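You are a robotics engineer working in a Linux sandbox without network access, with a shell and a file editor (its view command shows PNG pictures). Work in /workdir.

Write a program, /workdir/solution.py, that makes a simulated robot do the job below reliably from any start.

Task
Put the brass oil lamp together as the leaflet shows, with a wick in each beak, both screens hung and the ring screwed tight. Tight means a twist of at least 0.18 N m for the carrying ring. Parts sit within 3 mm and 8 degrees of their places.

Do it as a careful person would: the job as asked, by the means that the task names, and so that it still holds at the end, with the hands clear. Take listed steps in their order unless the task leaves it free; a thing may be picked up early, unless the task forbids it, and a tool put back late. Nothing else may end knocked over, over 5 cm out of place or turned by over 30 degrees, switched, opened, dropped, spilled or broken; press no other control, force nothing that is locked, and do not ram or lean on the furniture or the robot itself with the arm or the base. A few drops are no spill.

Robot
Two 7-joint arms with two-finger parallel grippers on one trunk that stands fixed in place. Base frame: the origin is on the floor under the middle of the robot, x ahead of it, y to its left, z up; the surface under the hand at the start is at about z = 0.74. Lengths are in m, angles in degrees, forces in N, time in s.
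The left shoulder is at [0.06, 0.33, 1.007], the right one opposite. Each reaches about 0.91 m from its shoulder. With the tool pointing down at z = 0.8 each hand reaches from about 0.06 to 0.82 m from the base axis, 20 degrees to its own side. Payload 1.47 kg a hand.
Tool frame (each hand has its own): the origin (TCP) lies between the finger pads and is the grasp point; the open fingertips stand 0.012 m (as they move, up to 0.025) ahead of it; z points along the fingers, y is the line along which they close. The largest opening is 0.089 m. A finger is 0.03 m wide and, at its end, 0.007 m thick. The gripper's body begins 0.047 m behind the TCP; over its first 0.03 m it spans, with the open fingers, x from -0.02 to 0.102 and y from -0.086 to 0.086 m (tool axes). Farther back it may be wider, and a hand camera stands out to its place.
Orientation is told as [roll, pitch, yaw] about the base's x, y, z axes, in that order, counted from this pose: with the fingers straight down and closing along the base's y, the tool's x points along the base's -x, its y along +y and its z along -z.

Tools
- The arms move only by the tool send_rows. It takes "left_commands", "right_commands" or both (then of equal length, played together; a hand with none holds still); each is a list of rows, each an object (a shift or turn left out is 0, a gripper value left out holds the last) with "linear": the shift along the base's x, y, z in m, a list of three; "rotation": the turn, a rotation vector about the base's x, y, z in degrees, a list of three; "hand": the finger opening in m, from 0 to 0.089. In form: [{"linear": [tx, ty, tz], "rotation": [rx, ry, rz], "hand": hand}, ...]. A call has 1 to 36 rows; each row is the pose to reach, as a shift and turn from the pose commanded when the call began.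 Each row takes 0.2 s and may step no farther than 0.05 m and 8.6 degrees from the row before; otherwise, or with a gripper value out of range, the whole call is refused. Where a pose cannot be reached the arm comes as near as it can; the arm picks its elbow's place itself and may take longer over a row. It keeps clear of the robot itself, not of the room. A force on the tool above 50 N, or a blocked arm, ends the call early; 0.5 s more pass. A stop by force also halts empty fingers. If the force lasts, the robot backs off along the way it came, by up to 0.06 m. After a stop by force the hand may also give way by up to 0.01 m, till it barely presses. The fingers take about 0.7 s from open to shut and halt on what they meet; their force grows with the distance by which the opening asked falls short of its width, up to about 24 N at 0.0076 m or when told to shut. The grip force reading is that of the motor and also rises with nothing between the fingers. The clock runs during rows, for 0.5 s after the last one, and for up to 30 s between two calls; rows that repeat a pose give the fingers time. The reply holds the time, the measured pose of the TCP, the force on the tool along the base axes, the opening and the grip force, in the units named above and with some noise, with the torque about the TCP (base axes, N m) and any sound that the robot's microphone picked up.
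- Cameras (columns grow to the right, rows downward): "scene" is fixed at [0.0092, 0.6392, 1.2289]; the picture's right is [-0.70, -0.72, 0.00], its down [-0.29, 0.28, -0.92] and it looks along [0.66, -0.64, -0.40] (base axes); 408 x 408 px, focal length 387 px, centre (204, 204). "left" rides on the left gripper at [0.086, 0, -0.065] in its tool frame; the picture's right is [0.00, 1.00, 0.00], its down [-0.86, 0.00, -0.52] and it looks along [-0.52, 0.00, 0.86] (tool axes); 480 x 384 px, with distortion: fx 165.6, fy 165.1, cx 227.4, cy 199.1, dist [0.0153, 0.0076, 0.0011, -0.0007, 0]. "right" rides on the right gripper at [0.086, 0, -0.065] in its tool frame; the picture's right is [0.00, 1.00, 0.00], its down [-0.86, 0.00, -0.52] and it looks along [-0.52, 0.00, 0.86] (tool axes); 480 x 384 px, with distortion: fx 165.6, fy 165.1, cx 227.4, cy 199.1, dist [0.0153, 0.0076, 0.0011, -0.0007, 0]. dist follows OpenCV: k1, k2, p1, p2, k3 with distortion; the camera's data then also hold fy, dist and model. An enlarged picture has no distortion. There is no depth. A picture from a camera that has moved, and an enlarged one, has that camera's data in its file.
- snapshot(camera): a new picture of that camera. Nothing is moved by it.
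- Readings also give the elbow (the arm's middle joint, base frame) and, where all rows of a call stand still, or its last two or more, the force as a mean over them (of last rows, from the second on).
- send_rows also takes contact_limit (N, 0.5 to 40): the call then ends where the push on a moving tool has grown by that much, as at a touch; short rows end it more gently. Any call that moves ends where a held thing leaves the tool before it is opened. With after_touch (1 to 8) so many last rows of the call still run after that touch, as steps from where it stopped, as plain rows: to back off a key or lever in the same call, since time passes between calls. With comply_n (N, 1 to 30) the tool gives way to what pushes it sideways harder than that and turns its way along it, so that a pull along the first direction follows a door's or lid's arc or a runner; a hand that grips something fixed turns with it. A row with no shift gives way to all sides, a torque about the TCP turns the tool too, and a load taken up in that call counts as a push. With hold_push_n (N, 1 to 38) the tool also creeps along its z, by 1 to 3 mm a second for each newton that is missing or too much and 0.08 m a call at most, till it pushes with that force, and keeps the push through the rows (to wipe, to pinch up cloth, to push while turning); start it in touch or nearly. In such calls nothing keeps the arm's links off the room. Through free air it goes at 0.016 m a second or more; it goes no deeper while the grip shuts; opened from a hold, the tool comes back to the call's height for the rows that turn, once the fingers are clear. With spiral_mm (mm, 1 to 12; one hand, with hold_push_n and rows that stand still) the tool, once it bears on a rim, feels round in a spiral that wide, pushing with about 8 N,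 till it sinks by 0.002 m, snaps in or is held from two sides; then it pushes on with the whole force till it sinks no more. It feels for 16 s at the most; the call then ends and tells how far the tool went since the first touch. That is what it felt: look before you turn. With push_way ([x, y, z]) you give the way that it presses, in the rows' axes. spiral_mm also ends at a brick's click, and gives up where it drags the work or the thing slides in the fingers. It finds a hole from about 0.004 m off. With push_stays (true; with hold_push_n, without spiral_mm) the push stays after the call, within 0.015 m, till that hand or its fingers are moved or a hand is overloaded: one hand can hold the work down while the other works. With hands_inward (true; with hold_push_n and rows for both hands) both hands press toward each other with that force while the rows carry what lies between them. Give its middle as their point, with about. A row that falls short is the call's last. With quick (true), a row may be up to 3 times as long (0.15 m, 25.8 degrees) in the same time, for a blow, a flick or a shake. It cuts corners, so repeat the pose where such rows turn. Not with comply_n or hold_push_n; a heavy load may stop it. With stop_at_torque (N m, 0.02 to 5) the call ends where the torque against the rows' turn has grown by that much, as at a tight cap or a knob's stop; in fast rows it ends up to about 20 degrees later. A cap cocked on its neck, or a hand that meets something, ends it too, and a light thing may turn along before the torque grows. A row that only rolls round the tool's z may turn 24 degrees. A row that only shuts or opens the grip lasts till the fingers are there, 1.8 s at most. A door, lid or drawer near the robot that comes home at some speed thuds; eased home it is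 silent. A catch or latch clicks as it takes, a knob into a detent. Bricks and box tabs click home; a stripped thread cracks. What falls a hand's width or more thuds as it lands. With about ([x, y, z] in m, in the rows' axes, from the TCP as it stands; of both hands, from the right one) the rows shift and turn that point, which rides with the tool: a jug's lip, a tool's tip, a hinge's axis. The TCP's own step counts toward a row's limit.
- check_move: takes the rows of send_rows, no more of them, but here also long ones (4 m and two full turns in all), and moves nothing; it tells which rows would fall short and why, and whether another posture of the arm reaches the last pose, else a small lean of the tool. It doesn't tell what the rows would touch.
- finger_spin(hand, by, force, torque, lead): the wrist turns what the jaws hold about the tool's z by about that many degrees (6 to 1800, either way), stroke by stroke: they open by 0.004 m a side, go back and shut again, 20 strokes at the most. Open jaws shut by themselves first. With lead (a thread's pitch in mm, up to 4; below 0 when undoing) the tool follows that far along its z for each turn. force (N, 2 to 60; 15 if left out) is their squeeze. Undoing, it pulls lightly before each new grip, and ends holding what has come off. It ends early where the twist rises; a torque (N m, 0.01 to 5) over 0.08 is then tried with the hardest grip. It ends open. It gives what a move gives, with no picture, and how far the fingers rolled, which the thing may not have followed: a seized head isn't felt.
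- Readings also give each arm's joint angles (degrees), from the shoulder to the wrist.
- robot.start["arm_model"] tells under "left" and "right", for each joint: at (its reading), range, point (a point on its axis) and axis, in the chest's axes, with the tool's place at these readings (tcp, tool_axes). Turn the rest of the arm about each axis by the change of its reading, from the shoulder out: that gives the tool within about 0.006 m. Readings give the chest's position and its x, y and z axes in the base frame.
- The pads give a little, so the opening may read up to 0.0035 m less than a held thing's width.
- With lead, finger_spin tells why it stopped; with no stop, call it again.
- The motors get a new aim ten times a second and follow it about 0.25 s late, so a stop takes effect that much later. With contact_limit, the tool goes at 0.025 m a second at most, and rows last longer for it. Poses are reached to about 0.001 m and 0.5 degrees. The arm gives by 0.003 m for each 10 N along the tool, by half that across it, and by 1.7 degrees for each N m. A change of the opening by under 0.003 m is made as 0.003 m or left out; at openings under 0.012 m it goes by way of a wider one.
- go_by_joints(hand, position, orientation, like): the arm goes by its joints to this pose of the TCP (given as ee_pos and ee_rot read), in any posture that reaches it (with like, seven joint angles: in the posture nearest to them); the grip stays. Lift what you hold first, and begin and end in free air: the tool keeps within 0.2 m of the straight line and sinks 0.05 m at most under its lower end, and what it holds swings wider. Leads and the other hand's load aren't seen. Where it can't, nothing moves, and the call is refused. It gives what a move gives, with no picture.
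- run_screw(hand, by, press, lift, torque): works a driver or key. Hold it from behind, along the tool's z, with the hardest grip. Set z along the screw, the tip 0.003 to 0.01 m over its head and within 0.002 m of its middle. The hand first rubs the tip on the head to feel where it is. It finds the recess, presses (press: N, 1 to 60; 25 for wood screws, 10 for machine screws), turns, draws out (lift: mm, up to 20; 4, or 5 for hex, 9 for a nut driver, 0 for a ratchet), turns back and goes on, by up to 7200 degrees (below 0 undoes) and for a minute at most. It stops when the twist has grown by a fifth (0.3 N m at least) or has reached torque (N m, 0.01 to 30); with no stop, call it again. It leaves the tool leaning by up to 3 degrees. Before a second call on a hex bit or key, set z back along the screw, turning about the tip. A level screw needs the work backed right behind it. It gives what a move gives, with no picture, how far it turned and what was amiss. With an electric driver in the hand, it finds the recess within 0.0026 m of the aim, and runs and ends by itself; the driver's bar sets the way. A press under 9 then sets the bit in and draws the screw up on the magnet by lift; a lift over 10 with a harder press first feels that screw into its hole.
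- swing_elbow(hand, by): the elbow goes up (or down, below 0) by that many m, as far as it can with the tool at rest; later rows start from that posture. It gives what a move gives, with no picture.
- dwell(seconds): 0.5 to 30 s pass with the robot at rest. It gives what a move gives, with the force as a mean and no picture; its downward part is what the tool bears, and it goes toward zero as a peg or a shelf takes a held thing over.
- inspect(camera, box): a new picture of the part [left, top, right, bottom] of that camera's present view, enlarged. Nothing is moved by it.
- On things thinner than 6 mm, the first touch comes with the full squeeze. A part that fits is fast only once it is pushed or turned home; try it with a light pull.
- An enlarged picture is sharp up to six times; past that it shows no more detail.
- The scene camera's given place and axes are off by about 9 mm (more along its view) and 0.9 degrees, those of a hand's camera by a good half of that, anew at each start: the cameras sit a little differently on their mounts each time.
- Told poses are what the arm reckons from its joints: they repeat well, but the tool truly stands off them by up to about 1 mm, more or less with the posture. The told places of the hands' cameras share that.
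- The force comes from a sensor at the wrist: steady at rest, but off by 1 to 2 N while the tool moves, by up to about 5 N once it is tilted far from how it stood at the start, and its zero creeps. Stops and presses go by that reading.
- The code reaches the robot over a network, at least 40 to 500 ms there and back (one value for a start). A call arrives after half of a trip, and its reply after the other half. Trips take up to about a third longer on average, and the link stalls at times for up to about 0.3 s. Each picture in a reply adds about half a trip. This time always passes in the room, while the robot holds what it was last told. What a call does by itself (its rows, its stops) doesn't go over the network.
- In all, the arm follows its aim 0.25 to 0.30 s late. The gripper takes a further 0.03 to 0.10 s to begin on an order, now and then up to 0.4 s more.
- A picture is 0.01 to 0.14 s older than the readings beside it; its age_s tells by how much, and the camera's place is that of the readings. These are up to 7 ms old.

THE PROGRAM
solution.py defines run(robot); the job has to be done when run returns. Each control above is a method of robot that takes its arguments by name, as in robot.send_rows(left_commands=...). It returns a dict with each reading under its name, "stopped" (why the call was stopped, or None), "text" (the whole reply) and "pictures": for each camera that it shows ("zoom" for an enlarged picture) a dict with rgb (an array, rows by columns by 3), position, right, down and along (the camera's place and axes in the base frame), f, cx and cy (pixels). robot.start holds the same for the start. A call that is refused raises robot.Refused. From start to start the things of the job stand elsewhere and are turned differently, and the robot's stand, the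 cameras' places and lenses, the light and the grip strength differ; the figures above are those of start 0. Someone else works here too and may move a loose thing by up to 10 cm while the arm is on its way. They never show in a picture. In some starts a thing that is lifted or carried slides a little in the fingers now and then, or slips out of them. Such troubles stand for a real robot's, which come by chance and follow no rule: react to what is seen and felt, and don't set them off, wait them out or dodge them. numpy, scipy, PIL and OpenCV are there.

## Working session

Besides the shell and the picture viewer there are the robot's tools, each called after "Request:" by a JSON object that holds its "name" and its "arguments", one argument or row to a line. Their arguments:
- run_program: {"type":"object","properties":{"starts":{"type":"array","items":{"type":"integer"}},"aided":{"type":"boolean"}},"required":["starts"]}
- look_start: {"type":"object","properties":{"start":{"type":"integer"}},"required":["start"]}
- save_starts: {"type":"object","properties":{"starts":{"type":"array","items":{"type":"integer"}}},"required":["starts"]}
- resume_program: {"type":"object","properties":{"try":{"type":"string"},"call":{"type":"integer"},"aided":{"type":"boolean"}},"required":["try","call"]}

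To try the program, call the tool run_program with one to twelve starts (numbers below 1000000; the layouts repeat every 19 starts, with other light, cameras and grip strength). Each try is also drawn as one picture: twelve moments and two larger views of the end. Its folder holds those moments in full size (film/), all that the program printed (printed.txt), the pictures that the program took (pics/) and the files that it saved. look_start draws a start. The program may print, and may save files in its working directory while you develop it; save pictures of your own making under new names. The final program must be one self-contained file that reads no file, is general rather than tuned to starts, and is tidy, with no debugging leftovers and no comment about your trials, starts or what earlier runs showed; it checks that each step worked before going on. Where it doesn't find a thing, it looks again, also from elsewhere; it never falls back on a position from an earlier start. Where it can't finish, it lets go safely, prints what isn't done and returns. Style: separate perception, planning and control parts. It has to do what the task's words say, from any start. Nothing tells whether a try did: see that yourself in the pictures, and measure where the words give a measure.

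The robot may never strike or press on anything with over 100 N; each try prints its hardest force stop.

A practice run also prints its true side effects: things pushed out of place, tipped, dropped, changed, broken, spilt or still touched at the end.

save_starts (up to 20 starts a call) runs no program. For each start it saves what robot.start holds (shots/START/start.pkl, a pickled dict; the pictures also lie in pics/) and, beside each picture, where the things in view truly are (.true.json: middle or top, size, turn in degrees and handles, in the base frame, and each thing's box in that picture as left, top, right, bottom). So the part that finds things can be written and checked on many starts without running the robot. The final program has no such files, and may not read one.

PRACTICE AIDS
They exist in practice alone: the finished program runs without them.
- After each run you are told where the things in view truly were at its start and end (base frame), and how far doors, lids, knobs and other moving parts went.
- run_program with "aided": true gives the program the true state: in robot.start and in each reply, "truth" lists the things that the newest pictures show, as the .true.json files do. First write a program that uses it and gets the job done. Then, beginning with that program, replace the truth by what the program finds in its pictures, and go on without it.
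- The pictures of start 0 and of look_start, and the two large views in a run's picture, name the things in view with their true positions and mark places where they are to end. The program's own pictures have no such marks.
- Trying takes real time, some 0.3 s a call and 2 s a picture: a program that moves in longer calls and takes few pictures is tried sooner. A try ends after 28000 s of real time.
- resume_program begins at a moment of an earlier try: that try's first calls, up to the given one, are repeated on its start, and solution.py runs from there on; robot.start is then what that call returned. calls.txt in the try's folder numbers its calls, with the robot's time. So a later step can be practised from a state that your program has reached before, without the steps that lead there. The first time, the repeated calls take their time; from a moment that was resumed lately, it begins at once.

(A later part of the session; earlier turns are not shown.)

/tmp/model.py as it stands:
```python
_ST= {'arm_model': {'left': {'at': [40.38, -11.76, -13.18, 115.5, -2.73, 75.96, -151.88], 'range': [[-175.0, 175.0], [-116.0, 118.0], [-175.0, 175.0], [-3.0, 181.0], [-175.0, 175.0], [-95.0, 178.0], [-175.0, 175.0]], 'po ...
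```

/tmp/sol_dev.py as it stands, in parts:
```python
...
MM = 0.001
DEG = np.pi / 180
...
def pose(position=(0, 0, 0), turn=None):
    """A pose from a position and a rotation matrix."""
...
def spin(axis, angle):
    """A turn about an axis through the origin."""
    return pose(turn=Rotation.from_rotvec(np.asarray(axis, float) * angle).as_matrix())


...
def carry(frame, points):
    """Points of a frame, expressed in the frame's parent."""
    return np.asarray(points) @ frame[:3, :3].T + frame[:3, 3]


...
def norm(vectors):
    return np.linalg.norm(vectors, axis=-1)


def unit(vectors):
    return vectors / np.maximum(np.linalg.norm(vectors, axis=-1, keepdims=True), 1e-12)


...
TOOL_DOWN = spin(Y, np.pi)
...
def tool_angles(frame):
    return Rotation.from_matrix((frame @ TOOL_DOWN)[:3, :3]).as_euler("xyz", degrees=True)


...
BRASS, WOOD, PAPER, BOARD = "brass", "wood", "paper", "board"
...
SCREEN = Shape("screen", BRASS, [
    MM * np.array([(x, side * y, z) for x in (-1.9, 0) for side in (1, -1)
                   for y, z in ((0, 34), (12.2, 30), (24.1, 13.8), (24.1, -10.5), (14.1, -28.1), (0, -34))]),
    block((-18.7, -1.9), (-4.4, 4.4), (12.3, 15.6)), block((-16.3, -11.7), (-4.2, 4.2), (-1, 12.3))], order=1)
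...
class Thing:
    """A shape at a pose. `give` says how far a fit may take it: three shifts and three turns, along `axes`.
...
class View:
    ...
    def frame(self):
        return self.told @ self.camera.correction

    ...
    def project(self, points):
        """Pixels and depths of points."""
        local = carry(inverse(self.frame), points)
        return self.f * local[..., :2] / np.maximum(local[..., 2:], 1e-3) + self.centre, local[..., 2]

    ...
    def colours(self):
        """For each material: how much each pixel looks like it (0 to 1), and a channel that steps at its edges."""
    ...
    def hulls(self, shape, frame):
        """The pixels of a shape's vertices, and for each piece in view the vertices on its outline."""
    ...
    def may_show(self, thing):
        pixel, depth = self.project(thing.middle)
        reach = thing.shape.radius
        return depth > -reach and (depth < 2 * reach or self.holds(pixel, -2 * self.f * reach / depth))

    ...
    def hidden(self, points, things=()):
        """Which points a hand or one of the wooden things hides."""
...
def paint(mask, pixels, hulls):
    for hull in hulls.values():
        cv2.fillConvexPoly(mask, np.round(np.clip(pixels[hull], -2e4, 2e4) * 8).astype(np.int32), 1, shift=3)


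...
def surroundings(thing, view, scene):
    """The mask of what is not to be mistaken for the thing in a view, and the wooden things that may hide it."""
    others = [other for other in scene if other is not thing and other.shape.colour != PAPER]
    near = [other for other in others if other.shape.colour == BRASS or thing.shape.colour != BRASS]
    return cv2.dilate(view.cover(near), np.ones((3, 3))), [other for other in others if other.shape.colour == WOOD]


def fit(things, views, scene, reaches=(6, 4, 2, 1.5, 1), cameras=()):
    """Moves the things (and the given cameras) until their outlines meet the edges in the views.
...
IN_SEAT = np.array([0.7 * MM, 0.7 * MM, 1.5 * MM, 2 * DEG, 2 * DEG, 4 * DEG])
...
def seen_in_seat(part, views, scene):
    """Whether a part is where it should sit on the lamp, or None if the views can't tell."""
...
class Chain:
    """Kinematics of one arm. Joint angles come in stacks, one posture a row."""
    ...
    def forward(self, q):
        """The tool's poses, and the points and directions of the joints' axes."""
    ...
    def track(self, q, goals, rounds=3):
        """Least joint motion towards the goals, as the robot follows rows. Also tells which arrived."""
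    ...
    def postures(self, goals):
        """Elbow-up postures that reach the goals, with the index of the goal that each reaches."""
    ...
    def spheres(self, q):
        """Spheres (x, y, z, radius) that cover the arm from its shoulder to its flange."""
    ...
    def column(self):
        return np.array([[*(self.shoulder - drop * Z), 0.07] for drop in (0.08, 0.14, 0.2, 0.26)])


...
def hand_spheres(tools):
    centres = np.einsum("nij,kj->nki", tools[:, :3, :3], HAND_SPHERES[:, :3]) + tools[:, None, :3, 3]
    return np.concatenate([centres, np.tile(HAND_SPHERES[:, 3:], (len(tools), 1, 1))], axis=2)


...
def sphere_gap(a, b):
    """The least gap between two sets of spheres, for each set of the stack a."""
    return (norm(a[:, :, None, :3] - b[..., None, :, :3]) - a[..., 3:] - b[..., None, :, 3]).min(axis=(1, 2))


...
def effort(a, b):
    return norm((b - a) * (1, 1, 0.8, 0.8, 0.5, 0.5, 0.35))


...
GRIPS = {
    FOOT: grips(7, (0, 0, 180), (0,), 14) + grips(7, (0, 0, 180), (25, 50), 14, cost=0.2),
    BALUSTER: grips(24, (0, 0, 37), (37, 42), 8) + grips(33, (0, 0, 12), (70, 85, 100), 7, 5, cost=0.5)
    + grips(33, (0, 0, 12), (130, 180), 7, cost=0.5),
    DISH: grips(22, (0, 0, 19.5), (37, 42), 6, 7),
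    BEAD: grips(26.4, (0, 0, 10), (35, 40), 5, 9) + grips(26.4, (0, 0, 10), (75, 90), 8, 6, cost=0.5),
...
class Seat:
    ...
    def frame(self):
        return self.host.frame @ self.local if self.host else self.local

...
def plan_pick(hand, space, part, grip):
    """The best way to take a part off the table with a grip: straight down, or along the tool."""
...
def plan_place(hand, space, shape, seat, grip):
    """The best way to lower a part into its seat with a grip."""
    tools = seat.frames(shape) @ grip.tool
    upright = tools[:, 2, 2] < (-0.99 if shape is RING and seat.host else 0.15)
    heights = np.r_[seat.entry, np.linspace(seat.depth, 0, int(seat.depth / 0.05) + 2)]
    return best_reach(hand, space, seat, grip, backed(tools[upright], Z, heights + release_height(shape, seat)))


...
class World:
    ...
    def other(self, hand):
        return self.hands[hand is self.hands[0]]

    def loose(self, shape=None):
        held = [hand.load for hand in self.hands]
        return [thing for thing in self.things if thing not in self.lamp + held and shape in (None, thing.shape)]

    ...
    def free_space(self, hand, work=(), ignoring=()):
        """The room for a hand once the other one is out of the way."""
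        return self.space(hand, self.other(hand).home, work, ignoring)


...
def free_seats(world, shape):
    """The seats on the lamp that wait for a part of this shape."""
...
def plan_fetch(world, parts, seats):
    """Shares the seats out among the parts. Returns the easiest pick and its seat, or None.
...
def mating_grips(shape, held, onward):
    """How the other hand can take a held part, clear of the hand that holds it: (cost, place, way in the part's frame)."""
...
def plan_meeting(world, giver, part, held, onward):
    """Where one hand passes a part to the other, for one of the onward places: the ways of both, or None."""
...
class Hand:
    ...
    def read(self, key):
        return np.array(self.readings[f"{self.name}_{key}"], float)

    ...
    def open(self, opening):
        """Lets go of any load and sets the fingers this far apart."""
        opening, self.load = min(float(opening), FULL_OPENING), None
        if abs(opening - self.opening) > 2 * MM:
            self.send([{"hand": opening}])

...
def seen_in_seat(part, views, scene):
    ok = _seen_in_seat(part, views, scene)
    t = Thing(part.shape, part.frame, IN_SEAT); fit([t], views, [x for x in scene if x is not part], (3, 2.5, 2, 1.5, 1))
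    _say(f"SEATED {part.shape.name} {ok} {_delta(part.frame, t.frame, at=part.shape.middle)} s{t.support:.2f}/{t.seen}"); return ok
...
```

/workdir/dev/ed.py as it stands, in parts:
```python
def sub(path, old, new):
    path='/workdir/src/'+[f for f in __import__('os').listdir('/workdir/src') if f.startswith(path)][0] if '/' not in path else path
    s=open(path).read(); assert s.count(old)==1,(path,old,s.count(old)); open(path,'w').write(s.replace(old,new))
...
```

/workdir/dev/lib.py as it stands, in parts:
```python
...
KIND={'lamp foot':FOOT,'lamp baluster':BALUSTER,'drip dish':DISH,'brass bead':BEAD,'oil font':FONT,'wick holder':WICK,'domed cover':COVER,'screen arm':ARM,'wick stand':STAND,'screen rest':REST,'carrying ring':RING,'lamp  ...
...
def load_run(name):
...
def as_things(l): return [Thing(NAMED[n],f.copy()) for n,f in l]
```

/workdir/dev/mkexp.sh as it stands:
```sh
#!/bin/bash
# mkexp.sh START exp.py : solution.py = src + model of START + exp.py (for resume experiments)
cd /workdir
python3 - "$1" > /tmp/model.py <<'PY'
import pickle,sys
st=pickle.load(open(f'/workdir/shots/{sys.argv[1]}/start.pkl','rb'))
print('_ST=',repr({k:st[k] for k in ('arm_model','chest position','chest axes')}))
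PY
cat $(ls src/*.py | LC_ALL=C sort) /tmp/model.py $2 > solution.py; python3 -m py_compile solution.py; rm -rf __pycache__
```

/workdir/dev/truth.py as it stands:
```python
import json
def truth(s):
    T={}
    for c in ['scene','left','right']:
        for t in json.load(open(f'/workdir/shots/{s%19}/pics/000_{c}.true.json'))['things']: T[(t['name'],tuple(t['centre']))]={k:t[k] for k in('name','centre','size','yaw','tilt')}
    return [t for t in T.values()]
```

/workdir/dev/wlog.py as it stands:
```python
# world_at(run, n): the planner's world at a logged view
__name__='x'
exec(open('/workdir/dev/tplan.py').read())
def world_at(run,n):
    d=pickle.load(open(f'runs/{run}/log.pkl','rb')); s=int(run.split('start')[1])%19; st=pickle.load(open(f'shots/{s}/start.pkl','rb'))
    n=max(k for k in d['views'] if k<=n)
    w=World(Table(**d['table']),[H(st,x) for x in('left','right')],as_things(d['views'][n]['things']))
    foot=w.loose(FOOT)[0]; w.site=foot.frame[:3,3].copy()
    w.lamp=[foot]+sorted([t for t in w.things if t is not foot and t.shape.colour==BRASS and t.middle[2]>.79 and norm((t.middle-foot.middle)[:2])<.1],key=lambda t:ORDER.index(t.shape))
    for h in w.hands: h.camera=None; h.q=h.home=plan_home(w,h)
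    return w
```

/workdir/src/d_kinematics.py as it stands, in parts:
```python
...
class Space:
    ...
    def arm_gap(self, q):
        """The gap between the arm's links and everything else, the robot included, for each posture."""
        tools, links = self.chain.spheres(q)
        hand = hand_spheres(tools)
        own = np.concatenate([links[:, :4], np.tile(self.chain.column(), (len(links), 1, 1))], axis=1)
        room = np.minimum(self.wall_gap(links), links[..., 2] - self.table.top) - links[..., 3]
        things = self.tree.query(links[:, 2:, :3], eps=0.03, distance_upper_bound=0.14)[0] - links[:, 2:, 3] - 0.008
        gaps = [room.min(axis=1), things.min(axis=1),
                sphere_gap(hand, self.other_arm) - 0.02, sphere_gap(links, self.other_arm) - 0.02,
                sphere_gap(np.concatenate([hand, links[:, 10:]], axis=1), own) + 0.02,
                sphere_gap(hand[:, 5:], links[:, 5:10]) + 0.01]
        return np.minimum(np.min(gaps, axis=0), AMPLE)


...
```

```bash
cd /workdir && export OMP_NUM_THREADS=1 OPENBLAS_NUM_THREADS=1 && cat > dev/tseat.py <<'EOF'
# tseat.py RUNS : how seat checks score on parts that are there (+) and on empty seats (-)
exec(open('/workdir/dev/lib.py').read())
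def own_share(part, views, scene):
    found = np.zeros(2)
    for view in views:
        if not view.may_show(part): continue
        depth = view.project(part.middle)[1]
        per_mm = view.f * MM / depth
        mask, (pixels, hulls) = np.zeros(view.size[::-1], np.uint8), view.hulls(part.shape, part.frame)
        paint(mask, pixels, {i: hull for i, hull in hulls.items() if i < len(part.shape.pieces)})
        kernel = np.ones([2 * int(0.8 * per_mm) + 1] * 2)
        mask = cv2.erode(mask, kernel) > cv2.dilate(surroundings(part, view, scene)[0], kernel)
        spots = np.argwhere(mask[::2, ::2])[:, ::-1] * 2
        if len(spots):
            points = carry(view.frame, np.c_[(spots - view.centre) / view.f, np.ones(len(spots))] * depth)
            spots = spots[~view.hidden(points)]
            found += np.array([view.colours[BRASS][0][spots[:, 1], spots[:, 0]].sum(), len(spots)]) * (2 / per_mm) ** 2
    return found[0] / max(found[1], 1e-6), found[1]
def old(part, views, scene):
    t = Thing(part.shape, part.frame, IN_SEAT); fit([t], views, [x for x in scene if x is not part], (3, 2.5, 2, 1.5, 1)); return t
rows=[]
for run in sys.argv[1:]:
    d,view,cams=load_run(run); L=[r for r in d['log'] if r['kind']=='locate']
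    lamp=[i for i,r in enumerate(L) if r['part'] in r['lamp']]
    def views_of(r):
        V=[view(n) for n in r['views']]
        for v,f in zip(V,r['corr']): v.told=f; v.camera.correction=np.eye(4)
        return V
    for k,i in enumerate(lamp):
        r=L[i]; sc=as_things(r['after']); part=sc[r['part']]; V=views_of(r)
        def add(kind,part,V,sc):
            t=old(part,V,sc); s,a=own_share(part,V,sc); rows.append((kind,part.shape.name,run,V[0].n,round(s,2),round(a),round(t.support,2),t.seen,seen_in_seat(part,V,sc)))
        tr=[t for v in V for t in v.truth or [] if 'centre' in t and KIND.get(t['name']) is part.shape and norm(np.array(t['centre'])-part.middle)<.009]
        add('+' if tr else '?',part,V,sc)
        if tr:
            for j,kind in ((lamp[k-1] if k else None,'-prev'),(i-1,'-held')):
                if j is None or j<0 or (kind=='-held' and j in lamp): continue
                q=L[j]; sq=as_things(q['after'])
                if any(t.shape is part.shape and norm(t.middle-part.middle)<.012 for t in sq): continue
                foot0,foot1=sq[q['lamp'][0]],sc[r['lamp'][0]]
                add(kind,Thing(part.shape,pose((foot0.frame-foot1.frame)[:3,3])@part.frame),views_of(q),sq)
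pickle.dump(rows,open(f'/tmp/seat_{os.getpid()}.pkl','wb'))
EOF
rm -f /tmp/seat_*.pkl; (python3 dev/tseat.py 023_start11 023_start13 023_start14 024_start15 025_start0 026_start1 026_start4 > /tmp/o1 2>&1 &) ; python3 dev/tseat.py 027_start20 027_start23 027_start25 027_start28 027_start31 027_start37 026_start9 2>&1 | tail; sleep 20; cat /tmp/o1
cat > /tmp/t3.py <<'EOF'
import pickle,glob,numpy as np
R=[r for f in glob.glob('/tmp/seat_*.pkl') for r in pickle.load(open(f,'rb'))]
for name in dict.fromkeys(r[1] for r in R):
    for kind in ('+','?','-prev','-held'):
        x=[r for r in R if r[0]==kind and r[1]==name]
        if x:
            print(name,kind,len(x),'old T/F/N',[sum(r[8] is v for r in x) for v in (True,False,None)], 'area pct',np.percentile([r[5] for r in x],(0,25,50,100)))
            y=sorted([r for r in x if r[5]>8],key=lambda r:r[4]*(1 if kind=='+' else -1))[:6]
            print('     ',[(float(r[4]),r[5]) for r in y])
EOF
python3 /tmp/t3.py
```

```text
baluster + 14 old T/F/N [14, 0, 0] area pct [225.   353.75 370.5  426.  ]
      [(0.86, 377), (0.93, 423), (0.94, 383), (0.95, 341), (0.95, 358), (0.95, 394)]
baluster -held 14 old T/F/N [0, 0, 14] area pct [0. 0. 0. 0.]
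      []
drip dish + 14 old T/F/N [14, 0, 0] area pct [6104.   6543.75 6699.   7464.  ]
      [(0.93, 6742), (0.96, 6549), (0.98, 6999), (0.98, 6104), (0.99, 6595), (0.99, 6188)]
drip dish -prev 14 old T/F/N [0, 14, 0] area pct [5459.  7530.5 8013.5 9596. ]
      [(0.04, 9596), (0.0, 8109), (0.0, 5459), (0.0, 5490), (0.0, 8443), (0.0, 7918)]
drip dish -held 14 old T/F/N [0, 14, 0] area pct [1830.  2194.5 2680.  3871. ]
      [(0.0, 2598), (0.0, 2160), (0.0, 2836), (0.0, 3871), (0.0, 1830), (0.0, 1866)]
bead + 14 old T/F/N [0, 0, 14] area pct [ 0.  0.  0. 25.]
      [(0.51, 9), (0.54, 25)]
bead -prev 14 old T/F/N [0, 0, 14] area pct [0. 0. 0. 6.]
      []
bead -held 14 old T/F/N [0, 0, 14] area pct [ 0.  0.  0. 19.]
      [(0.0, 19)]
oil font + 14 old T/F/N [14, 0, 0] area pct [1998.  2267.  3003.5 3400. ]
      [(0.85, 3344), (0.86, 3244), (0.86, 3400), (0.86, 3207), (0.86, 3039), (0.87, 3247)]
oil font -prev 14 old T/F/N [0, 14, 0] area pct [1464.  1823.5 2114.5 2780. ]
      [(0.03, 1846), (0.02, 2500), (0.01, 1540), (0.0, 2780), (0.0, 2101), (0.0, 1816)]
oil font -held 14 old T/F/N [0, 14, 0] area pct [1738.   1927.75 2739.   3287.  ]
      [(0.01, 1840), (0.0, 2819), (0.0, 3287), (0.0, 2912), (0.0, 2032), (0.0, 1893)]
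wick holder + 56 old T/F/N [45, 0, 11] area pct [  0.    83.75 107.   246.  ]
      [(0.06, 13), (0.15, 39), (0.43, 78), (0.49, 140), (0.5, 135), (0.51, 85)]
wick holder -prev 56 old T/F/N [12, 42, 2] area pct [  0.  89. 111. 266.]
      [(0.69, 139), (0.12, 19), (0.04, 118), (0.01, 42), (0.0, 102), (0.0, 31)]
wick holder -held 56 old T/F/N [6, 32, 18] area pct [ 0. 37. 58. 88.]
      [(0.05, 20), (0.02, 73), (0.01, 83), (0.0, 61), (0.0, 49), (0.0, 15)]
cover + 12 old T/F/N [12, 0, 0] area pct [ 78.  113.5 131.5 159. ]
      [(0.76, 98), (0.79, 152), (0.81, 142), (0.82, 150), (0.83, 159), (0.85, 144)]
cover -prev 12 old T/F/N [5, 7, 0] area pct [ 94.  119.5 127.  363. ]
      [(0.01, 129), (0.0, 121), (0.0, 187), (0.0, 163), (0.0, 125), (0.0, 94)]
cover -held 12 old T/F/N [3, 9, 0] area pct [ 74.   112.75 127.5  157.  ]
      [(0.03, 131), (0.0, 122), (0.0, 116), (0.0, 140), (0.0, 103), (0.0, 154)]
screen arm + 13 old T/F/N [13, 0, 0] area pct [ 721.  768. 1136. 1810.]
      [(0.51, 880), (0.79, 753), (0.8, 759), (0.84, 721), (0.85, 768), (0.85, 1810)]
screen arm -prev 13 old T/F/N [0, 13, 0] area pct [ 802.  967. 1384. 1641.]
      [(0.18, 1478), (0.13, 1391), (0.06, 1335), (0.01, 858), (0.0, 855), (0.0, 1412)]
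screen arm -held 13 old T/F/N [0, 13, 0] area pct [ 326.  514.  752. 1443.]
      [(0.02, 580), (0.0, 752), (0.0, 872), (0.0, 326), (0.0, 1011), (0.0, 511)]
screen + 23 old T/F/N [22, 1, 0] area pct [ 730.  1434.5 1950.  3817. ]
      [(0.56, 730), (0.78, 1079), (0.78, 1830), (0.79, 1529), (0.82, 944), (0.89, 1103)]
screen ? 2 old T/F/N [0, 2, 0] area pct [ 789.    919.75 1050.5  1312.  ]
      [(0.75, 1312), (0.03, 789)]
screen -prev 22 old T/F/N [0, 22, 0] area pct [ 796.  1501.5 2125.5 3193. ]
      [(0.06, 1162), (0.02, 2230), (0.0, 3193), (0.0, 902), (0.0, 3069), (0.0, 1536)]
screen -held 23 old T/F/N [7, 16, 0] area pct [ 258.  543.  855. 2284.]
      [(0.15, 2064), (0.11, 2284), (0.02, 414), (0.01, 987), (0.01, 669), (0.0, 433)]
carrying ring + 20 old T/F/N [19, 1, 0] area pct [ 565.  663.  774. 1155.]
      [(0.62, 857), (0.69, 595), (0.72, 1155), (0.77, 672), (0.79, 820), (0.81, 953)]
carrying ring -prev 10 old T/F/N [0, 10, 0] area pct [378. 499. 547. 867.]
      [(0.09, 499), (0.02, 533), (0.0, 381), (0.0, 771), (0.0, 794), (0.0, 867)]
carrying ring -held 10 old T/F/N [0, 10, 0] area pct [137.   207.25 233.5  271.  ]
      [(0.09, 211), (0.01, 217), (0.0, 250), (0.0, 268), (0.0, 137), (0.0, 263)]
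```

```bash
cd /workdir && cat > /tmp/t4.py <<'EOF'
import re,glob,collections,numpy as np
D={'baluster':169,'drip dish':131,'bead':111,'oil font':91,'cover':61,'screen arm':35,'carrying ring':13,'wick holder':11.6}
out=collections.defaultdict(list)
for f in sorted(glob.glob('runs/02[1-7]_start*/log.txt')):
    L=[l for l in open(f).read().split('\n') if ' zoom ' not in l]
    shape=None
    for i,l in enumerate(L):
        if l.startswith('MOUNT_NEXT'): shape=l[11:].strip()
        if l.startswith('LOCATE') and shape in D and 'contact_limit=4.5' in L[i+2]:
            z=lambda s: float(re.search(r'P\[\s*\S+\s+\S+\s+([\d.]+)\s*\]',s)[1])
            j=i+2
            while 'contact_limit=4.5' in L[j+1] or 'spiral' in L[j+1]: j+=1
            out[shape].append((round(z(L[j])-(z(L[i+1])-D[shape]-9),1),f[5:16],j-i-1))
for s,x in out.items():
    x.sort(); print(s,len(x),x[:3],np.median([a[0] for a in x]),x[-3:])
EOF
python3 /tmp/t4.py
```

```text
baluster 26 [(-2.7, '027_start20', 2), (-2.5, '027_start37', 4), (-2.3, '026_start9/', 2)] -0.9 [(4.1, '021_start5/', 4), (4.2, '021_start7/', 2), (4.9, '021_start4/', 2)]
drip dish 26 [(-1.4, '027_start20', 3), (-1.3, '026_start1/', 3), (-0.8, '027_start37', 3)] 0.9 [(5.6, '021_start9/', 2), (5.8, '021_start7/', 2), (6.7, '021_start5/', 3)]
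bead 46 [(-1.8, '027_start23', 3), (-1.3, '027_start28', 2), (-1.1, '022_start18', 2)] 4.85 [(112.2, '023_start12', 5), (112.2, '023_start12', 5), (112.2, '023_start12', 5)]
oil font 25 [(-1.2, '022_start10', 2), (-0.1, '026_start9/', 2), (-0.1, '027_start28', 2)] 2.2 [(5.3, '026_start6/', 2), (6.1, '021_start7/', 1), (7.2, '021_start9/', 1)]
wick holder 100 [(-3.4, '027_start20', 2), (-3.3, '023_start14', 1), (-3.3, '025_start17', 1)] -1.3 [(4.3, '021_start7/', 1), (4.6, '021_start4/', 1), (4.9, '021_start5/', 1)]
cover 23 [(-1.4, '022_start10', 2), (-0.8, '023_start14', 1), (-0.8, '027_start31', 1)] 0.0 [(4.6, '021_start4/', 1), (5.0, '021_start7/', 1), (5.3, '021_start5/', 1)]
screen arm 24 [(-4.7, '027_start23', 1), (-1.3, '026_start1/', 1), (-1.2, '024_start16', 1)] 0.0 [(5.1, '021_start4/', 1), (5.1, '021_start5/', 1), (5.6, '021_start7/', 1)]
carrying ring 19 [(2.4, '027_start20', 2), (2.5, '023_start13', 1), (2.9, '022_start10', 2)] 3.6 [(8.3, '021_start9/', 2), (8.6, '021_start7/', 1), (8.8, '021_start5/', 1)]
```

```bash
cd /workdir && export OMP_NUM_THREADS=1 OPENBLAS_NUM_THREADS=1 && cat > /tmp/t1.py <<'EOF'
exec(open('/workdir/dev/wlog.py').read())
w=world_at('027_start25',299)
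L,R=w.hands
np.set_printoptions(precision=3,suppress=True,linewidth=200)
parts,seats=w.loose(SCREEN),free_seats(w,SCREEN)
print(parts[0].middle,[s.frame[:3,3] for s in seats])
for h in (R,L):
  for gi in (0,4,8,10,57):
    p=plan_place(h,w.free_space(h,w.lamp,parts),SCREEN,seats[0],GRIPS[SCREEN][gi])
    if not p: print(h.name,gi,None); continue
    q=h.chain.track(p.posture,p.way[-1:],rounds=10)[0][0]
    o=w.other(h)
    tl,ll=o.chain.spheres(o.q); tr,lr=h.chain.spheres(q)
    A=np.vstack([lr[0],hand_spheres(tr)[0]]); B=np.vstack([ll[0],o.chain.column(),hand_spheres(tl)[0]])
    G=norm(A[:,None,:3]-B[None,:,:3])-A[:,None,3]-B[None,:,3]
    i,j=np.unravel_index(np.argmin(G),G.shape); print(h.name,gi,round(p.cost,2),i,j,round(G[i,j],3),A[i],B[j],np.degrees(q).round())
EOF
python3 /tmp/t1.py
```

```text
[ 0.418 -0.281  0.748] [array([0.309, 0.136, 0.912])]
right 0 0.11 17 0 0.104 [0.275 0.163 1.035 0.065] [0.06  0.33  1.007 0.105] [ 72.  18.  -3. 101. -20.  69. 117.]
right 4 1.31 16 0 0.026 [0.2   0.224 1.032 0.047] [0.06  0.33  1.007 0.105] [ 48.  40.  46.  87. -62. 105. 142.]
right 8 None
right 10 None
right 57 2.31 10 0 0.034 [0.056 0.123 1.006 0.068] [0.06  0.33  1.007 0.105] [137.  45. -56. 115. -50.  62.  24.]
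left 0 1.22 6 4 0.338 [0.012 0.222 1.2   0.07 ] [-0.075 -0.266  1.265  0.092] [  0. -56.  39. 165.  46.  52. -35.]
left 4 None
left 8 None
left 10 None
left 57 None
```

```bash
cd /workdir && cat > dev/exp_self.py <<'EOF'

import pickle
def run(robot):
    R = dict(robot.start); out = []
    chest = pose(_ST["chest position"]); ch = {n: Chain(_ST["arm_model"][n], chest) for n in ("left", "right")}
    rnd = np.random.default_rng(1)
    def go(n, q):
        t = ch[n].forward(q)[0][0]
        try: R.update(robot.go_by_joints(hand=n, position=t[:3, 3].tolist(), orientation=tool_angles(t).tolist(), like=np.degrees(q).tolist())); return True
        except robot.Refused as e: print("refused", str(e)[:150]); return False
    def q_of(n): return np.radians(R[f"{n}_joint angles"])
    homes = {"left": np.radians([-25.5, -41.3, -0.1, 129.1, 14.5, 95.5, 78.3])}
    homes["right"] = ch["right"].postures([pose((0.31, -0.38, 1.11)) @ spin(Z, 77 * DEG) @ spin(Y, -15 * DEG) @ TOOL_DOWN])[0][0]
    for n, o, side in (("right", "left", 1), ("left", "right", -1)):
        if n == "left":
            for s in (0.33, 0.66, 1): go("right", q_of("right") + s * (homes["right"] - q_of("right")))
        for k in range(9):
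            goal = pose((rnd.uniform(0.4, 0.48), side * rnd.uniform(-0.02, 0.1), rnd.uniform(1.04, 1.1))) @ spin(Z, side * rnd.uniform(-50, 20) * DEG) @ spin(Y, -rnd.uniform(30, 90) * DEG) @ TOOL_DOWN @ spin(Z, rnd.uniform(-90, 90) * DEG)
            qs = ch[n].postures([goal])[0]
            if not len(qs): continue
            q = qs[np.argmin(effort(qs, q_of(n)) + rnd.uniform(0, 1, len(qs)))]
            go(n, (q + q_of(n)) / 2)
            if not go(n, q): continue
            for j in range(6):
                d = unit(np.array([-rnd.uniform(0.3, 1), side * rnd.uniform(0.2, 1), rnd.uniform(-0.7, 0.2)]))
                r = robot.check_move(**{f"{n}_commands": [{"linear": (d * 0.008 * (i + 1)).tolist()} for i in range(36)]})
                out.append(dict(n=n, q=q_of(n), qo=q_of(o), d=d, text=r["text"]))
    pickle.dump(out, open("self.pkl", "wb")); print(out[0]["text"][:600])
EOF
dev/mkexp.sh 6 dev/exp_self.py
```

```text
(no output)
```

Request:
{"name": "resume_program", "arguments": {
  "try": "runs/027_start25",
  "call": 310
}}

```text
start 25: the program ran to its end; ended at 577 s after 147 calls; force stops 0; side effects: ol screen1 is still touched; picture: runs/029_start25/film.png
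truly, at the start (base frame, m): lamp foot middle [0.566, -0.114, 0.844], turned 144.0 degrees; lamp baluster middle [0.597, 0.03, 0.759], turned 35.0 degrees; drip dish middle [0.756, -0.015, 0.75], turned -171.0 degrees; brass bead middle [0.435, 0.003, 0.75], turned 138.0 degrees; oil font middle [0.416, 0.215, 0.755], turned 113.0 degrees; wick holder middle [0.498, -0.587, 0.757], turned 179.0 degrees; wick holder middle [0.546, -0.493, 0.757], turned -54.0 degrees; wick holder middle [0.38, -0.561, 0.757], turned -38.0 degrees; wick holder middle [0.515, -0.241, 0.757], turned 145.0 degrees; domed cover middle [0.629, 0.152, 0.753], turned 59.0 degrees; screen arm middle [0.41, -0.13, 0.751], turned 64.0 degrees; lamp screen middle [0.417, -0.282, 0.748], turned -45.0 degrees; lamp screen middle [0.576, -0.252, 0.746], turned 86.0 degrees; carrying ring middle [0.393, -0.257, 0.748], turned -102.0 degrees; wick stand middle [0.372, -0.401, 0.753], turned -90.0 degrees; screen rest middle [0.587, -0.35, 0.772], turned -90.0 degrees
truly, at the end (base frame, m): lamp foot middle [0.376, 0.081, 0.844], turned 150.0 degrees; lamp baluster middle [0.376, 0.08, 0.799], turned -54.0 degrees; drip dish middle [0.377, 0.081, 0.828], turned 46.0 degrees; brass bead middle [0.376, 0.081, 0.848], turned 151.0 degrees; oil font middle [0.376, 0.081, 0.873], turned 51.0 degrees; wick holder middle [0.407, 0.12, 0.893], turned -98.0 degrees; wick holder middle [0.337, 0.112, 0.893], turned 99.0 degrees; wick holder middle [0.415, 0.05, 0.893], turned -38.0 degrees; wick holder middle [0.345, 0.043, 0.893], turned -172.0 degrees; domed cover middle [0.376, 0.081, 0.901], turned 38.0 degrees; screen arm middle [0.376, 0.081, 0.925], turned 141.0 degrees; lamp screen middle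 [0.311, -0.371, 1.089], turned -101.0 degrees; lamp screen middle [0.437, 0.032, 0.913], turned -39.0 degrees; carrying ring middle [0.393, -0.257, 0.748], turned -102.0 degrees; wick stand middle [0.372, -0.401, 0.753], turned -90.0 degrees
right hand would fall short: row 31, 32, 33, 34, 35, 36 (row 31: the arm would meet the other arm; short by 0.011 m and 0.0 degrees; no clear posture reaches the last pose from here)
```

```bash
cd /workdir && cp /tmp/sol_dev.py solution.py && export OMP_NUM_THREADS=1 OPENBLAS_NUM_THREADS=1 && cat > /tmp/t5.py <<'EOF'
exec(open('/workdir/dev/lib.py').read())
st=pickle.load(open('shots/6/start.pkl','rb')); ch={n:Chain(st['arm_model'][n],pose(st['chest position'])) for n in('left','right')}
np.set_printoptions(precision=3,suppress=True,linewidth=200)
import collections; C=collections.Counter(); rows=[]
for e in pickle.load(open('runs/029_start25/self.pkl','rb')):
    m=re.search(r'\(row (\d+): ([^;]*)',e['text']); why=m[2] if m else 'ok'; C[why]+=1
    c,o=ch[e['n']],ch['left' if e['n']=='right' else 'right']
    t0=c.forward(e['q'])[0][0]; q=e['q']; last=int(m[1]) if m else 36
    for i in range(last): q=c.track(q,(pose(e['d']*.008*(i+1))@t0)[None])[0][0]
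    tl,ll=o.spheres(e['qo']); tr,lr=c.spheres(q)
    A=np.vstack([lr[0],hand_spheres(tr)[0]]); B=np.vstack([ll[0],o.column(),hand_spheres(tl)[0]])
    G=norm(A[:,None,:3]-B[None,:,:3])-A[:,None,3]-B[None,:,3]
    i,j=np.unravel_index(np.argmin(G),G.shape); rows.append((why[:32],e['n'],round(G[i,j]*1000),int(i),int(j),A[i,:3],last))
print(C)
for r in sorted(rows,key=lambda r:r[:3]):
    if 'other' in r[0] or 'body' in r[0] or (r[0]=='ok' and r[2]<40): print(*r)
EOF
python3 /tmp/t5.py
```

```text
Counter({'the arm would meet the other arm': 84, 'ok': 15, 'the arm is stretched': 8, "the arm would meet the robot's body": 1})
ok left -36 22 24 [ 0.258 -0.353  1.122] 36
ok left -20 19 22 [ 0.295 -0.31   1.162] 36
ok left -10 16 0 [ 0.164 -0.285  1.092] 36
ok left 4 19 22 [ 0.264 -0.284  1.189] 36
ok left 9 10 4 [ 0.028 -0.133  1.263] 36
ok left 10 22 0 [ 0.182 -0.337  1.081] 36
ok left 23 17 24 [ 0.269 -0.276  1.039] 36
ok left 31 16 5 [ 0.125 -0.203  1.263] 36
ok left 31 16 5 [ 0.127 -0.205  1.266] 36
ok right -38 20 25 [0.267 0.363 1.086] 36
ok right -31 10 0 [0.151 0.277 1.101] 36
ok right -26 17 25 [0.248 0.328 1.062] 36
ok right -17 10 1 [0.133 0.267 1.134] 36
ok right -9 16 25 [0.223 0.341 1.076] 36
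the arm would meet the other arm left -50 10 5 [ 0.061 -0.255  1.232] 27
the arm would meet the other arm left -33 10 0 [ 0.164 -0.278  1.086] 34
the arm would meet the other arm left -30 10 0 [ 0.16  -0.273  1.091] 27
the arm would meet the other arm left -28 10 5 [ 0.092 -0.227  1.259] 33
the arm would meet the other arm left -15 10 1 [ 0.113 -0.26   1.168] 30
the arm would meet the other arm left -9 16 0 [ 0.186 -0.277  1.048] 36
the arm would meet the other arm left -5 10 1 [ 0.117 -0.24   1.17 ] 22
the arm would meet the other arm left -2 16 0 [ 0.189 -0.259  1.04 ] 35
the arm would meet the other arm left 0 10 1 [ 0.123 -0.228  1.159] 21
the arm would meet the other arm left 14 22 0 [ 0.149 -0.228  1.064] 27
the arm would meet the other arm left 22 10 4 [ 0.019 -0.115  1.226] 28
the arm would meet the other arm left 31 10 1 [ 0.124 -0.18   1.169] 17
the arm would meet the other arm left 35 16 1 [ 0.141 -0.218  1.149] 25
the arm would meet the other arm left 36 17 0 [ 0.153 -0.151  1.052] 25
the arm would meet the other arm left 37 16 1 [ 0.146 -0.221  1.148] 25
the arm would meet the other arm left 39 10 1 [ 0.155 -0.179  1.124] 25
the arm would meet the other arm left 39 16 0 [ 0.191 -0.2    1.055] 29
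the arm would meet the other arm left 39 19 24 [ 0.27  -0.251  1.097] 25
the arm would meet the other arm left 40 10 1 [ 0.112 -0.162  1.177] 17
the arm would meet the other arm left 42 22 0 [ 0.185 -0.209  0.989] 31
the arm would meet the other arm left 44 10 1 [ 0.101 -0.157  1.19 ] 17
the arm would meet the other arm left 45 22 24 [ 0.286 -0.289  1.049] 21
the arm would meet the other arm left 45 16 0 [ 0.159 -0.161  0.987] 27
the arm would meet the other arm left 46 10 1 [ 0.108 -0.153  1.18 ] 16
the arm would meet the other arm left 47 16 0 [ 0.169 -0.179  1.077] 21
the arm would meet the other arm left 47 10 1 [ 0.125 -0.146  1.146] 15
the arm would meet the other arm left 50 16 0 [ 0.174 -0.186  1.091] 23
the arm would meet the other arm left 51 16 0 [ 0.186 -0.179  1.059] 22
the arm would meet the other arm left 52 16 0 [ 0.182 -0.184  1.081] 27
the arm would meet the other arm left 53 16 1 [ 0.132 -0.159  1.108] 25
the arm would meet the other arm left 53 16 0 [ 0.166 -0.155  1.023] 23
the arm would meet the other arm left 53 16 0 [ 0.216 -0.204  1.051] 22
the arm would meet the other arm left 54 16 0 [ 0.217 -0.21   1.065] 22
the arm would meet the other arm left 55 16 0 [ 0.146 -0.154  1.073] 19
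the arm would meet the other arm left 55 10 1 [ 0.094 -0.13   1.176] 16
the arm would meet the other arm left 59 16 0 [ 0.136 -0.133  1.005] 32
the arm would meet the other arm left 59 16 0 [ 0.145 -0.146  1.067] 28
the arm would meet the other arm left 61 10 1 [ 0.131 -0.124  1.122] 15
the arm would meet the other arm left 62 16 0 [ 0.161 -0.142  0.991] 22
the arm would meet the other arm left 65 16 0 [ 0.182 -0.153  1.037] 18
the arm would meet the other arm right -57 10 4 [0.007 0.208 1.25 ] 28
the arm would meet the other arm right -32 10 0 [0.16  0.261 1.078] 36
the arm would meet the other arm right -30 10 1 [0.099 0.296 1.17 ] 31
the arm would meet the other arm right -21 10 1 [0.101 0.265 1.174] 23
the arm would meet the other arm right -16 16 25 [0.239 0.329 1.082] 33
the arm would meet the other arm right -16 10 1 [0.128 0.277 1.151] 30
the arm would meet the other arm right -15 10 1 [0.128 0.256 1.141] 30
the arm would meet the other arm right -11 10 1 [0.13  0.241 1.132] 30
the arm would meet the other arm right -9 10 1 [0.14  0.26  1.132] 25
the arm would meet the other arm right -8 10 1 [0.12  0.216 1.131] 19
the arm would meet the other arm right -5 10 5 [0.032 0.154 1.306] 34
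the arm would meet the other arm right -5 10 1 [0.128 0.223 1.13 ] 10
the arm would meet the other arm right -4 18 0 [0.169 0.226 1.009] 31
the arm would meet the other arm right -3 10 0 [0.158 0.222 1.095] 9
the arm would meet the other arm right -2 10 0 [0.148 0.223 1.106] 9
the arm would meet the other arm right -1 10 1 [0.132 0.225 1.137] 10
the arm would meet the other arm right 0 10 0 [0.149 0.207 1.089] 9
the arm would meet the other arm right 1 10 0 [0.15  0.205 1.088] 9
the arm would meet the other arm right 4 16 0 [0.194 0.261 1.046] 33
the arm would meet the other arm right 6 22 0 [0.169 0.244 1.004] 30
the arm would meet the other arm right 7 10 0 [0.15  0.201 1.096] 19
the arm would meet the other arm right 8 17 0 [0.184 0.205 1.028] 30
the arm would meet the other arm right 10 17 0 [0.184 0.22  1.077] 30
the arm would meet the other arm right 11 16 25 [0.264 0.291 1.072] 24
the arm would meet the other arm right 12 10 1 [0.133 0.204 1.141] 28
the arm would meet the other arm right 14 10 1 [0.112 0.19  1.162] 16
the arm would meet the other arm right 16 10 0 [0.147 0.189 1.098] 18
the arm would meet the other arm right 17 11 0 [0.152 0.173 1.06 ] 19
the arm would meet the other arm right 20 10 1 [0.102 0.184 1.177] 16
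the arm would meet the other arm right 31 16 0 [0.2   0.213 1.007] 31
the arm would meet the other arm right 32 10 1 [0.14  0.169 1.113] 16
the arm would meet the other arm right 35 10 1 [0.132 0.154 1.093] 17
the arm would meet the other arm right 36 16 0 [0.075 0.145 0.979] 27
the arm would meet the other arm right 36 10 1 [0.045 0.114 1.033] 24
the arm would meet the other arm right 39 16 1 [0.077 0.14  1.108] 22
the arm would meet the other arm right 50 10 1 [0.106 0.118 1.1  ] 18
the arm would meet the other arm right 57 16 1 [0.127 0.155 1.124] 28
the arm would meet the other arm right 61 10 1 [0.065 0.093 1.127] 15
the arm would meet the other arm right 64 10 1 [0.141 0.126 1.109] 24
the arm would meet the other arm right 65 16 1 [0.147 0.167 1.14 ] 27
the arm would meet the other arm right 66 10 1 [0.097 0.097 1.111] 13
the arm would meet the other arm right 66 10 1 [0.081 0.102 1.156] 14
the arm would meet the other arm right 70 10 1 [0.107 0.097 1.115] 24
the arm would meet the other arm right 72 10 1 [0.13  0.105 1.079] 25
```

```bash
cd /workdir && export OMP_NUM_THREADS=1 OPENBLAS_NUM_THREADS=1 && cat dev/ed.py && python3 - <<'EOF'
exec(open('/workdir/dev/ed.py').read())
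sub('d_', """                sphere_gap(hand, self.other_arm) - 0.02, sphere_gap(links, self.other_arm) - 0.02,
""", """                sphere_gap(hand, self.other_arm) - 0.02, sphere_gap(links, self.other_arm) - 0.02,
                sphere_gap(links, self.other_arm[:3]) - 0.07,  # the robot keeps wide of the other shoulder
""")
EOF
(python3 dev/tplan.py 0 1 2 3 4 5 6 7 8 9 > /tmp/p1 2>&1 &); python3 dev/tplan.py 10 11 12 13 14 15 16 17 18 > /tmp/p2 2>&1; sleep 45; cat /tmp/p1 /tmp/p2 | sed -E 's/ aside \[\]//; s/bal:.*fon:[^ ]*//'
```

```text
def sub(path, old, new):
    path='/workdir/src/'+[f for f in __import__('os').listdir('/workdir/src') if f.startswith(path)][0] if '/' not in path else path
    s=open(path).read(); assert s.count(old)==1,(path,old,s.count(old)); open(path,'w').write(s.replace(old,new))
def between(path, a, b, new):
    path='/workdir/src/'+[f for f in __import__('os').listdir('/workdir/src') if f.startswith(path)][0] if '/' not in path else path
    s=open(path).read(); assert s.count(a)==1,(a,s.count(a)); i=s.index(a); j=s.index(b,i+1) if b else len(s); open(path,'w').write(s[:i]+new+s[j:])
0 site [0.47 0.03] aside ['oil font'] l0/0.0/0.0 shift ('r', 0.2) 0.032 |  hol:r0/0.0/0.0 hol:r0/0.2/0.0 hol:r0/0.5/0.0 hol:r6/0.4/0.6 cov:l0/0.0/0.0 arm:r0/0.0/0.0 scr:r4/0.0/0.2 scr:r4/0.0/0.3 rin:r2/0.1>0/0.7/0.0 t=11
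1 site [0.37 0.  ] shift ('r', 0.0) 0.046 |  hol:r0/0.0/0.0 hol:l0/0.0/0.0 hol:l0/0.0/0.0 hol:l7/1.5/0.5 cov:l0/0.0/0.0 arm:l0/0.0/0.0 scr:r4/0.4/0.2 scr:r13/0.5/0.4 rin:r3/0.0>0/0.6/0.0 t=25
2 site [0.51 0.01] aside ['drip dish'] r0/0.2/0.1 shift ('r', 0.2) 0.008 |  hol:r0/0.0/0.0 hol:l0/0.0/0.0 hol:r0/0.0/0.0 hol:l0/0.0/0.0 cov:l2/0.4/0.4 arm:r0/0.0/0.0 scr:r6/0.1/0.2 scr:r7/0.5/1.1 rin:r3/0.6>0/0.8/0.0 t=15
3 site [ 0.43 -0.03] shift ('r', 0.0) 0.008 |  hol:r0/0.0/0.0 hol:r0/0.0/0.0 hol:r0/0.0/0.0 hol:r0/0.0/0.0 cov:l2/0.3/0.4 arm:l0/0.0/0.0 scr:r4/0.2/0.2 scr:r10/0.9/0.2 rin:r3/0.0>0/0.6/0.0 t=17
4 site [ 0.41 -0.09] shift ('r', 0.0) 0.008 |  hol:r0/0.0/0.0 hol:r0/0.0/0.0 hol:r0/0.0/0.0 hol!CLEAR(screen):r4/0.2/0.0 hol:r6/0.5/0.5 cov:l2/0.4/0.4 arm:r0/0.0/0.0 scr:r4/0.0/0.2 scr:r70/1.1>12/0.8/0.3 rin:r3/0.0>0/0.7/0.0 t=26
5 site [0.49 0.01] shift ('r', 0.0) 0.008 |  hol:r0/0.0/0.0 hol:l0/0.0/0.0 hol:r0/0.0/0.0 hol:l3/0.7/0.4 cov:l0/0.0/0.0 arm:l0/0.0/0.0 scr:r4/0.1/0.2 scr:r4/0.4/0.2 rin:l5/0.4>0/0.8/0.0 t=21
6 site [0.37 0.08] shift ('r', 0.0) 0.034 |  hol:r0/0.0/0.0 hol:r0/0.0/0.0 hol:r0/0.0/0.0 hol:r0/0.0/0.0 cov:l0/0.0/0.0 arm:l0/0.0/0.0 scr:r5/0.4/0.1 scr!CLEAR(None):NONE rin:l3/0.6>1/0.8/0.0 t=38
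7 site [0.5  0.01] shift ('r', 0.3) 0.008 |  hol:r0/0.0/0.0 hol:l0/0.0/0.0 hol:r0/0.0/0.0 hol:r0/1.0/0.0 cov:l0/0.9/0.0 arm:r0/0.0/0.0 scr:r4/0.5/0.2 scr:l4/0.2/0.5 rin:r3/0.0>1/0.8/0.0 t=13
8 site [0.47 0.03] shift ('r', 0.0) 0.034 |  hol:r0/0.0/0.0 hol:r0/0.0/0.0 hol:r0/0.0/0.0 hol:r0/0.3/0.0 cov:l0/0.0/0.0 arm:l0/0.0/0.0 scr:l12/0.5/0.4 scr:r4/0.8/0.2 rin:r2/0.0>0/0.7/0.0 t=12
9 site [ 0.45 -0.08] |  hol:r0/0.0/0.0 hol:l0/0.0/0.0 hol:l0/0.0/0.0 hol:r0/0.0/0.0 cov:r0/0.0/0.0 arm:r0/0.2/0.0 scr:r4/0.1/0.2 scr:r64/1.1>48/0.9/1.4 rin:r2/0.0>0/0.7/0.0 t=23
10 site [0.48 0.  ] aside ['cover'] l0/0.0/0.0 shift ('r', 0.0) 0.008 |  hol:l0/0.0/0.0 hol:l0/0.0/0.0 hol:r0/0.0/0.0 hol:r0/0.0/0.0 cov:l0/0.0/0.0 arm:r0/0.0/0.0 scr:r7/0.3/0.2 scr!CLEAR(screen):r20/1.3/0.4 scr:r4/0.0/0.2 rin:r2/0.0>0/0.9/0.0 t=34
11 site [0.42 0.02] shift ('l', 0.0) 0.008 |  hol:l0/0.0/0.0 hol:r0/0.2/0.0 hol:r0/0.4/0.0 hol:r0/0.5/0.0 cov:r2/0.3/0.4 arm:r0/0.0/0.0 scr:l64/0.6>25/1.0/0.6 scr!CLEAR(screen):r20/1.4/0.4 scr:r4/0.0/0.8 rin:r3/0.0>0/0.6/0.0 t=26
12 site [ 0.48 -0.04] shift ('r', 0.0) 0.008 |  hol:r0/0.0/0.0 hol:l0/0.0/0.0 hol:l0/0.0/0.0 hol:r2/0.9/0.4 cov:l0/0.0/0.0 arm:r0/0.0/0.0 scr:r4/0.1/0.2 scr:r65/0.5>48/0.9/1.4 rin:r2/0.0>0/0.9/0.0 t=24
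13 site [0.41 0.12] aside ['cover'] r0/0.0/0.0 shift ('r', 0.2) 0.041 |  hol:r0/0.0/0.0 hol:r0/0.0/0.0 hol:l0/0.0/0.0 hol:l0/0.0/0.0 cov:r0/0.0/0.0 arm:r0/0.0/0.0 scr:r5/0.4/0.1 scr:r77/1.2>0/1.0/1.0 rin:r2/0.0>1/0.7/0.0 t=25
14 site [ 0.52 -0.02] shift ('r', 0.0) 0.008 |  hol:r0/0.0/0.0 hol:r0/0.1/0.0 hol:r0/0.4/0.0 hol:l0/1.5/0.0 cov:l4/0.6/0.5 arm:r0/0.0/0.0 scr:r21/1.4/0.6 scr:r64/0.4>48/1.1/1.4 rin:r2/0.0>1/0.7/0.0 t=21
15 site [ 0.35 -0.14] |  hol:l0/0.0/0.0 hol:l0/0.0/0.0 hol:r0/0.0/0.0 hol:l2/0.5/0.4 cov:l0/0.0/0.0 arm:r0/0.7/0.0 scr:r4/0.0/0.2 scr:r75/1.5>12/0.8/0.3 rin:r3/0.0>0/0.7/0.0 t=25
16 site [0.42 0.03] shift ('r', 0.0) 0.050 |  hol:r0/0.0/0.0 hol:r0/0.5/0.0 hol:r0/0.6/0.0 hol:r0/0.6/0.0 cov:l2/0.4/0.4 arm:r0/0.7/0.0 scr:r7/0.7/0.2 scr:r68/0.9>26/0.6/0.9 rin:r3/0.0>0/0.6/0.0 t=26
17 site [0.48 0.  ] aside ['oil font'] l0/0.0/0.0 shift ('r', 0.2) 0.008 |  hol:r0/0.0/0.0 hol:r0/0.0/0.0 hol:l0/0.0/0.0 hol:r5/1.7/0.6 cov:l0/0.0/0.0 arm:r0/0.0/0.0 scr:r4/0.2/0.2 scr:r76/1.1>0/1.3/0.0 rin:r2/0.0>0/0.7/0.0 t=28
18 site [ 0.43 -0.05] shift ('r', 0.0) 0.032 |  hol:r0/0.0/0.0 hol:r0/0.0/0.0 hol:l0/0.0/0.0 hol:l0/0.0/0.0 cov:l2/0.3/0.4 arm:r0/0.1/0.0 scr:r4/0.2/0.2 scr!CLEAR(None):NONE rin:r2/0.0>0/0.6/0.0 t=21
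```

```bash
cd /workdir && export OMP_NUM_THREADS=1 OPENBLAS_NUM_THREADS=1 && grep -n "sphere_gap(links, self.other_arm\[:3\])" src/d_kinematics.py && sed -n 110,135p src/b_shapes.py && cat > /tmp/t6.py <<'EOF'
exec(open('/workdir/dev/wlog.py').read())
for n in (299,362):
    w=world_at('027_start25',n)
    parts,seats=w.loose(SCREEN),free_seats(w,SCREEN); p=parts[0]
    print(n,p.middle,p.frame[2,:3],[s.frame[:3,3] for s in seats])
    G=GRIPS[SCREEN]
    picks={(h.name[0],i):plan_pick(h,w.free_space(h,[p]),p,g) for h in w.hands for i,g in enumerate(G)}
    print('picks',{k:round(float(v.cost),1) for k,v in picks.items() if v})
    places={(h.name[0],i):plan_place(h,w.free_space(h,w.lamp,parts),SCREEN,seats[0],g) for h in w.hands for i,g in enumerate(G)}
    print('places',{k:round(float(v.cost),1) for k,v in places.items() if v})
    for k,v in picks.items():
        if v:
            on=[places[w.other(v.hand).name[0],i] for i in range(len(G))]
            print(k,'mating',[G.index(x[1].grip) for x in mating_grips(SCREEN,v.grip,on)], bool(plan_meeting(w,v.hand,p,v.grip,on)))
    f=plan_fetch(w,parts,seats); print('fetch',f and (f[0].hand.name,G.index(f[0].grip)))
EOF
python3 /tmp/t6.py
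```

```text
189:                sphere_gap(links, self.other_arm[:3]) - 0.07,  # the robot keeps wide of the other shoulder
SCREEN = Shape("screen", BRASS, [
    MM * np.array([(x, side * y, z) for x in (-1.9, 0) for side in (1, -1)
                   for y, z in ((0, 34), (12.2, 30), (24.1, 13.8), (24.1, -10.5), (14.1, -28.1), (0, -34))]),
    block((-18.7, -1.9), (-4.4, 4.4), (12.3, 15.6)), block((-16.3, -11.7), (-4.2, 4.2), (-1, 12.3))], order=1)
RING = Shape("carrying ring", BRASS, [
    lathe((11.7, 0), (11.7, 4.7), (5.2, 18)), *hoop(36.3, [(20.4, 0), (18.6, 3), (15.3, 3), (13.5, 0), (15.3, -3), (18.6, -3)])],
    order=2, rests=((100, 90), (0, 0)))
STAND = Shape("wick stand", WOOD, [
    block((-95, 95), (-25, 25), (0, 9)), *(lathe((10.2, 6), (10.2, 26), sides=12, at=(x, 0, 0)) for x in (-66, -22, 22, 66))],
    order=2, grain=4 * MM)
REST = Shape("screen rest", WOOD, [
    block((-70, 70), (-35, 35), (0, 10)), *(block((x - 7, x + 7), (-9, 9), (6, 64)) for x in (-26, 46))], order=1, grain=3 * MM)
LEAFLET = Shape("leaflet", PAPER, [MM * np.array([(x, y, z) for y in (-212, 212) for x, z in ((0, 0), (135, 267), (195, 0))])],
                grain=10 * MM)
UNSEEN = Shape("room of things not yet seen", None, [block((0, 600), (-800, 700), (195, 215))], grain=20 * MM)
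WICK_SOCKET, SCREEN_SOCKET = pose((50 * MM, 0, 18.4 * MM)), pose((88 * MM, 0, 1.7 * MM))
STOCK = {STAND: 1, REST: 1, FOOT: 1, DISH: 1, FONT: 1, COVER: 1, ARM: 1, SCREEN: 2, BALUSTER: 1, RING: 1, BEAD: 1, WICK: 4}
299 [ 0.42 -0.28  0.75] [0.84 0.47 0.27] [array([0.31, 0.14, 0.91])]
picks {('r', 56): 1.6, ('r', 57): 1.5}
places {('l', 0): 1.2, ('l', 1): 1.3, ('l', 12): 1.4, ('l', 13): 1.5, ('l', 26): 1.8, ('l', 27): 1.8, ('r', 0): 0.1, ('r', 1): 0.1, ('r', 12): 0.4, ('r', 13): 0.4, ('r', 26): 0.5, ('r', 27): 0.5}
('r', 56) mating [] False
('r', 57) mating [] False
fetch None
362 [ 0.39 -0.11  0.75] [0.83 0.5  0.26] [array([0.31, 0.14, 0.91])]
picks {('l', 56): 1.2, ('l', 57): 1.2, ('l', 58): 2.0, ('l', 59): 2.0, ('r', 57): 1.1, ('r', 58): 2.5, ('r', 59): 1.7}
places {('l', 0): 1.2, ('l', 1): 1.3, ('l', 12): 1.5, ('l', 13): 1.5, ('l', 26): 1.8, ('l', 27): 1.9, ('r', 0): 0.1, ('r', 1): 0.1, ('r', 12): 0.4, ('r', 13): 0.4, ('r', 26): 0.5, ('r', 27): 0.5}
('l', 56) mating [] False
('l', 57) mating [] False
('l', 58) mating [] False
('l', 59) mating [] False
('r', 57) mating [] False
('r', 58) mating [] False
('r', 59) mating [] False
fetch None
```

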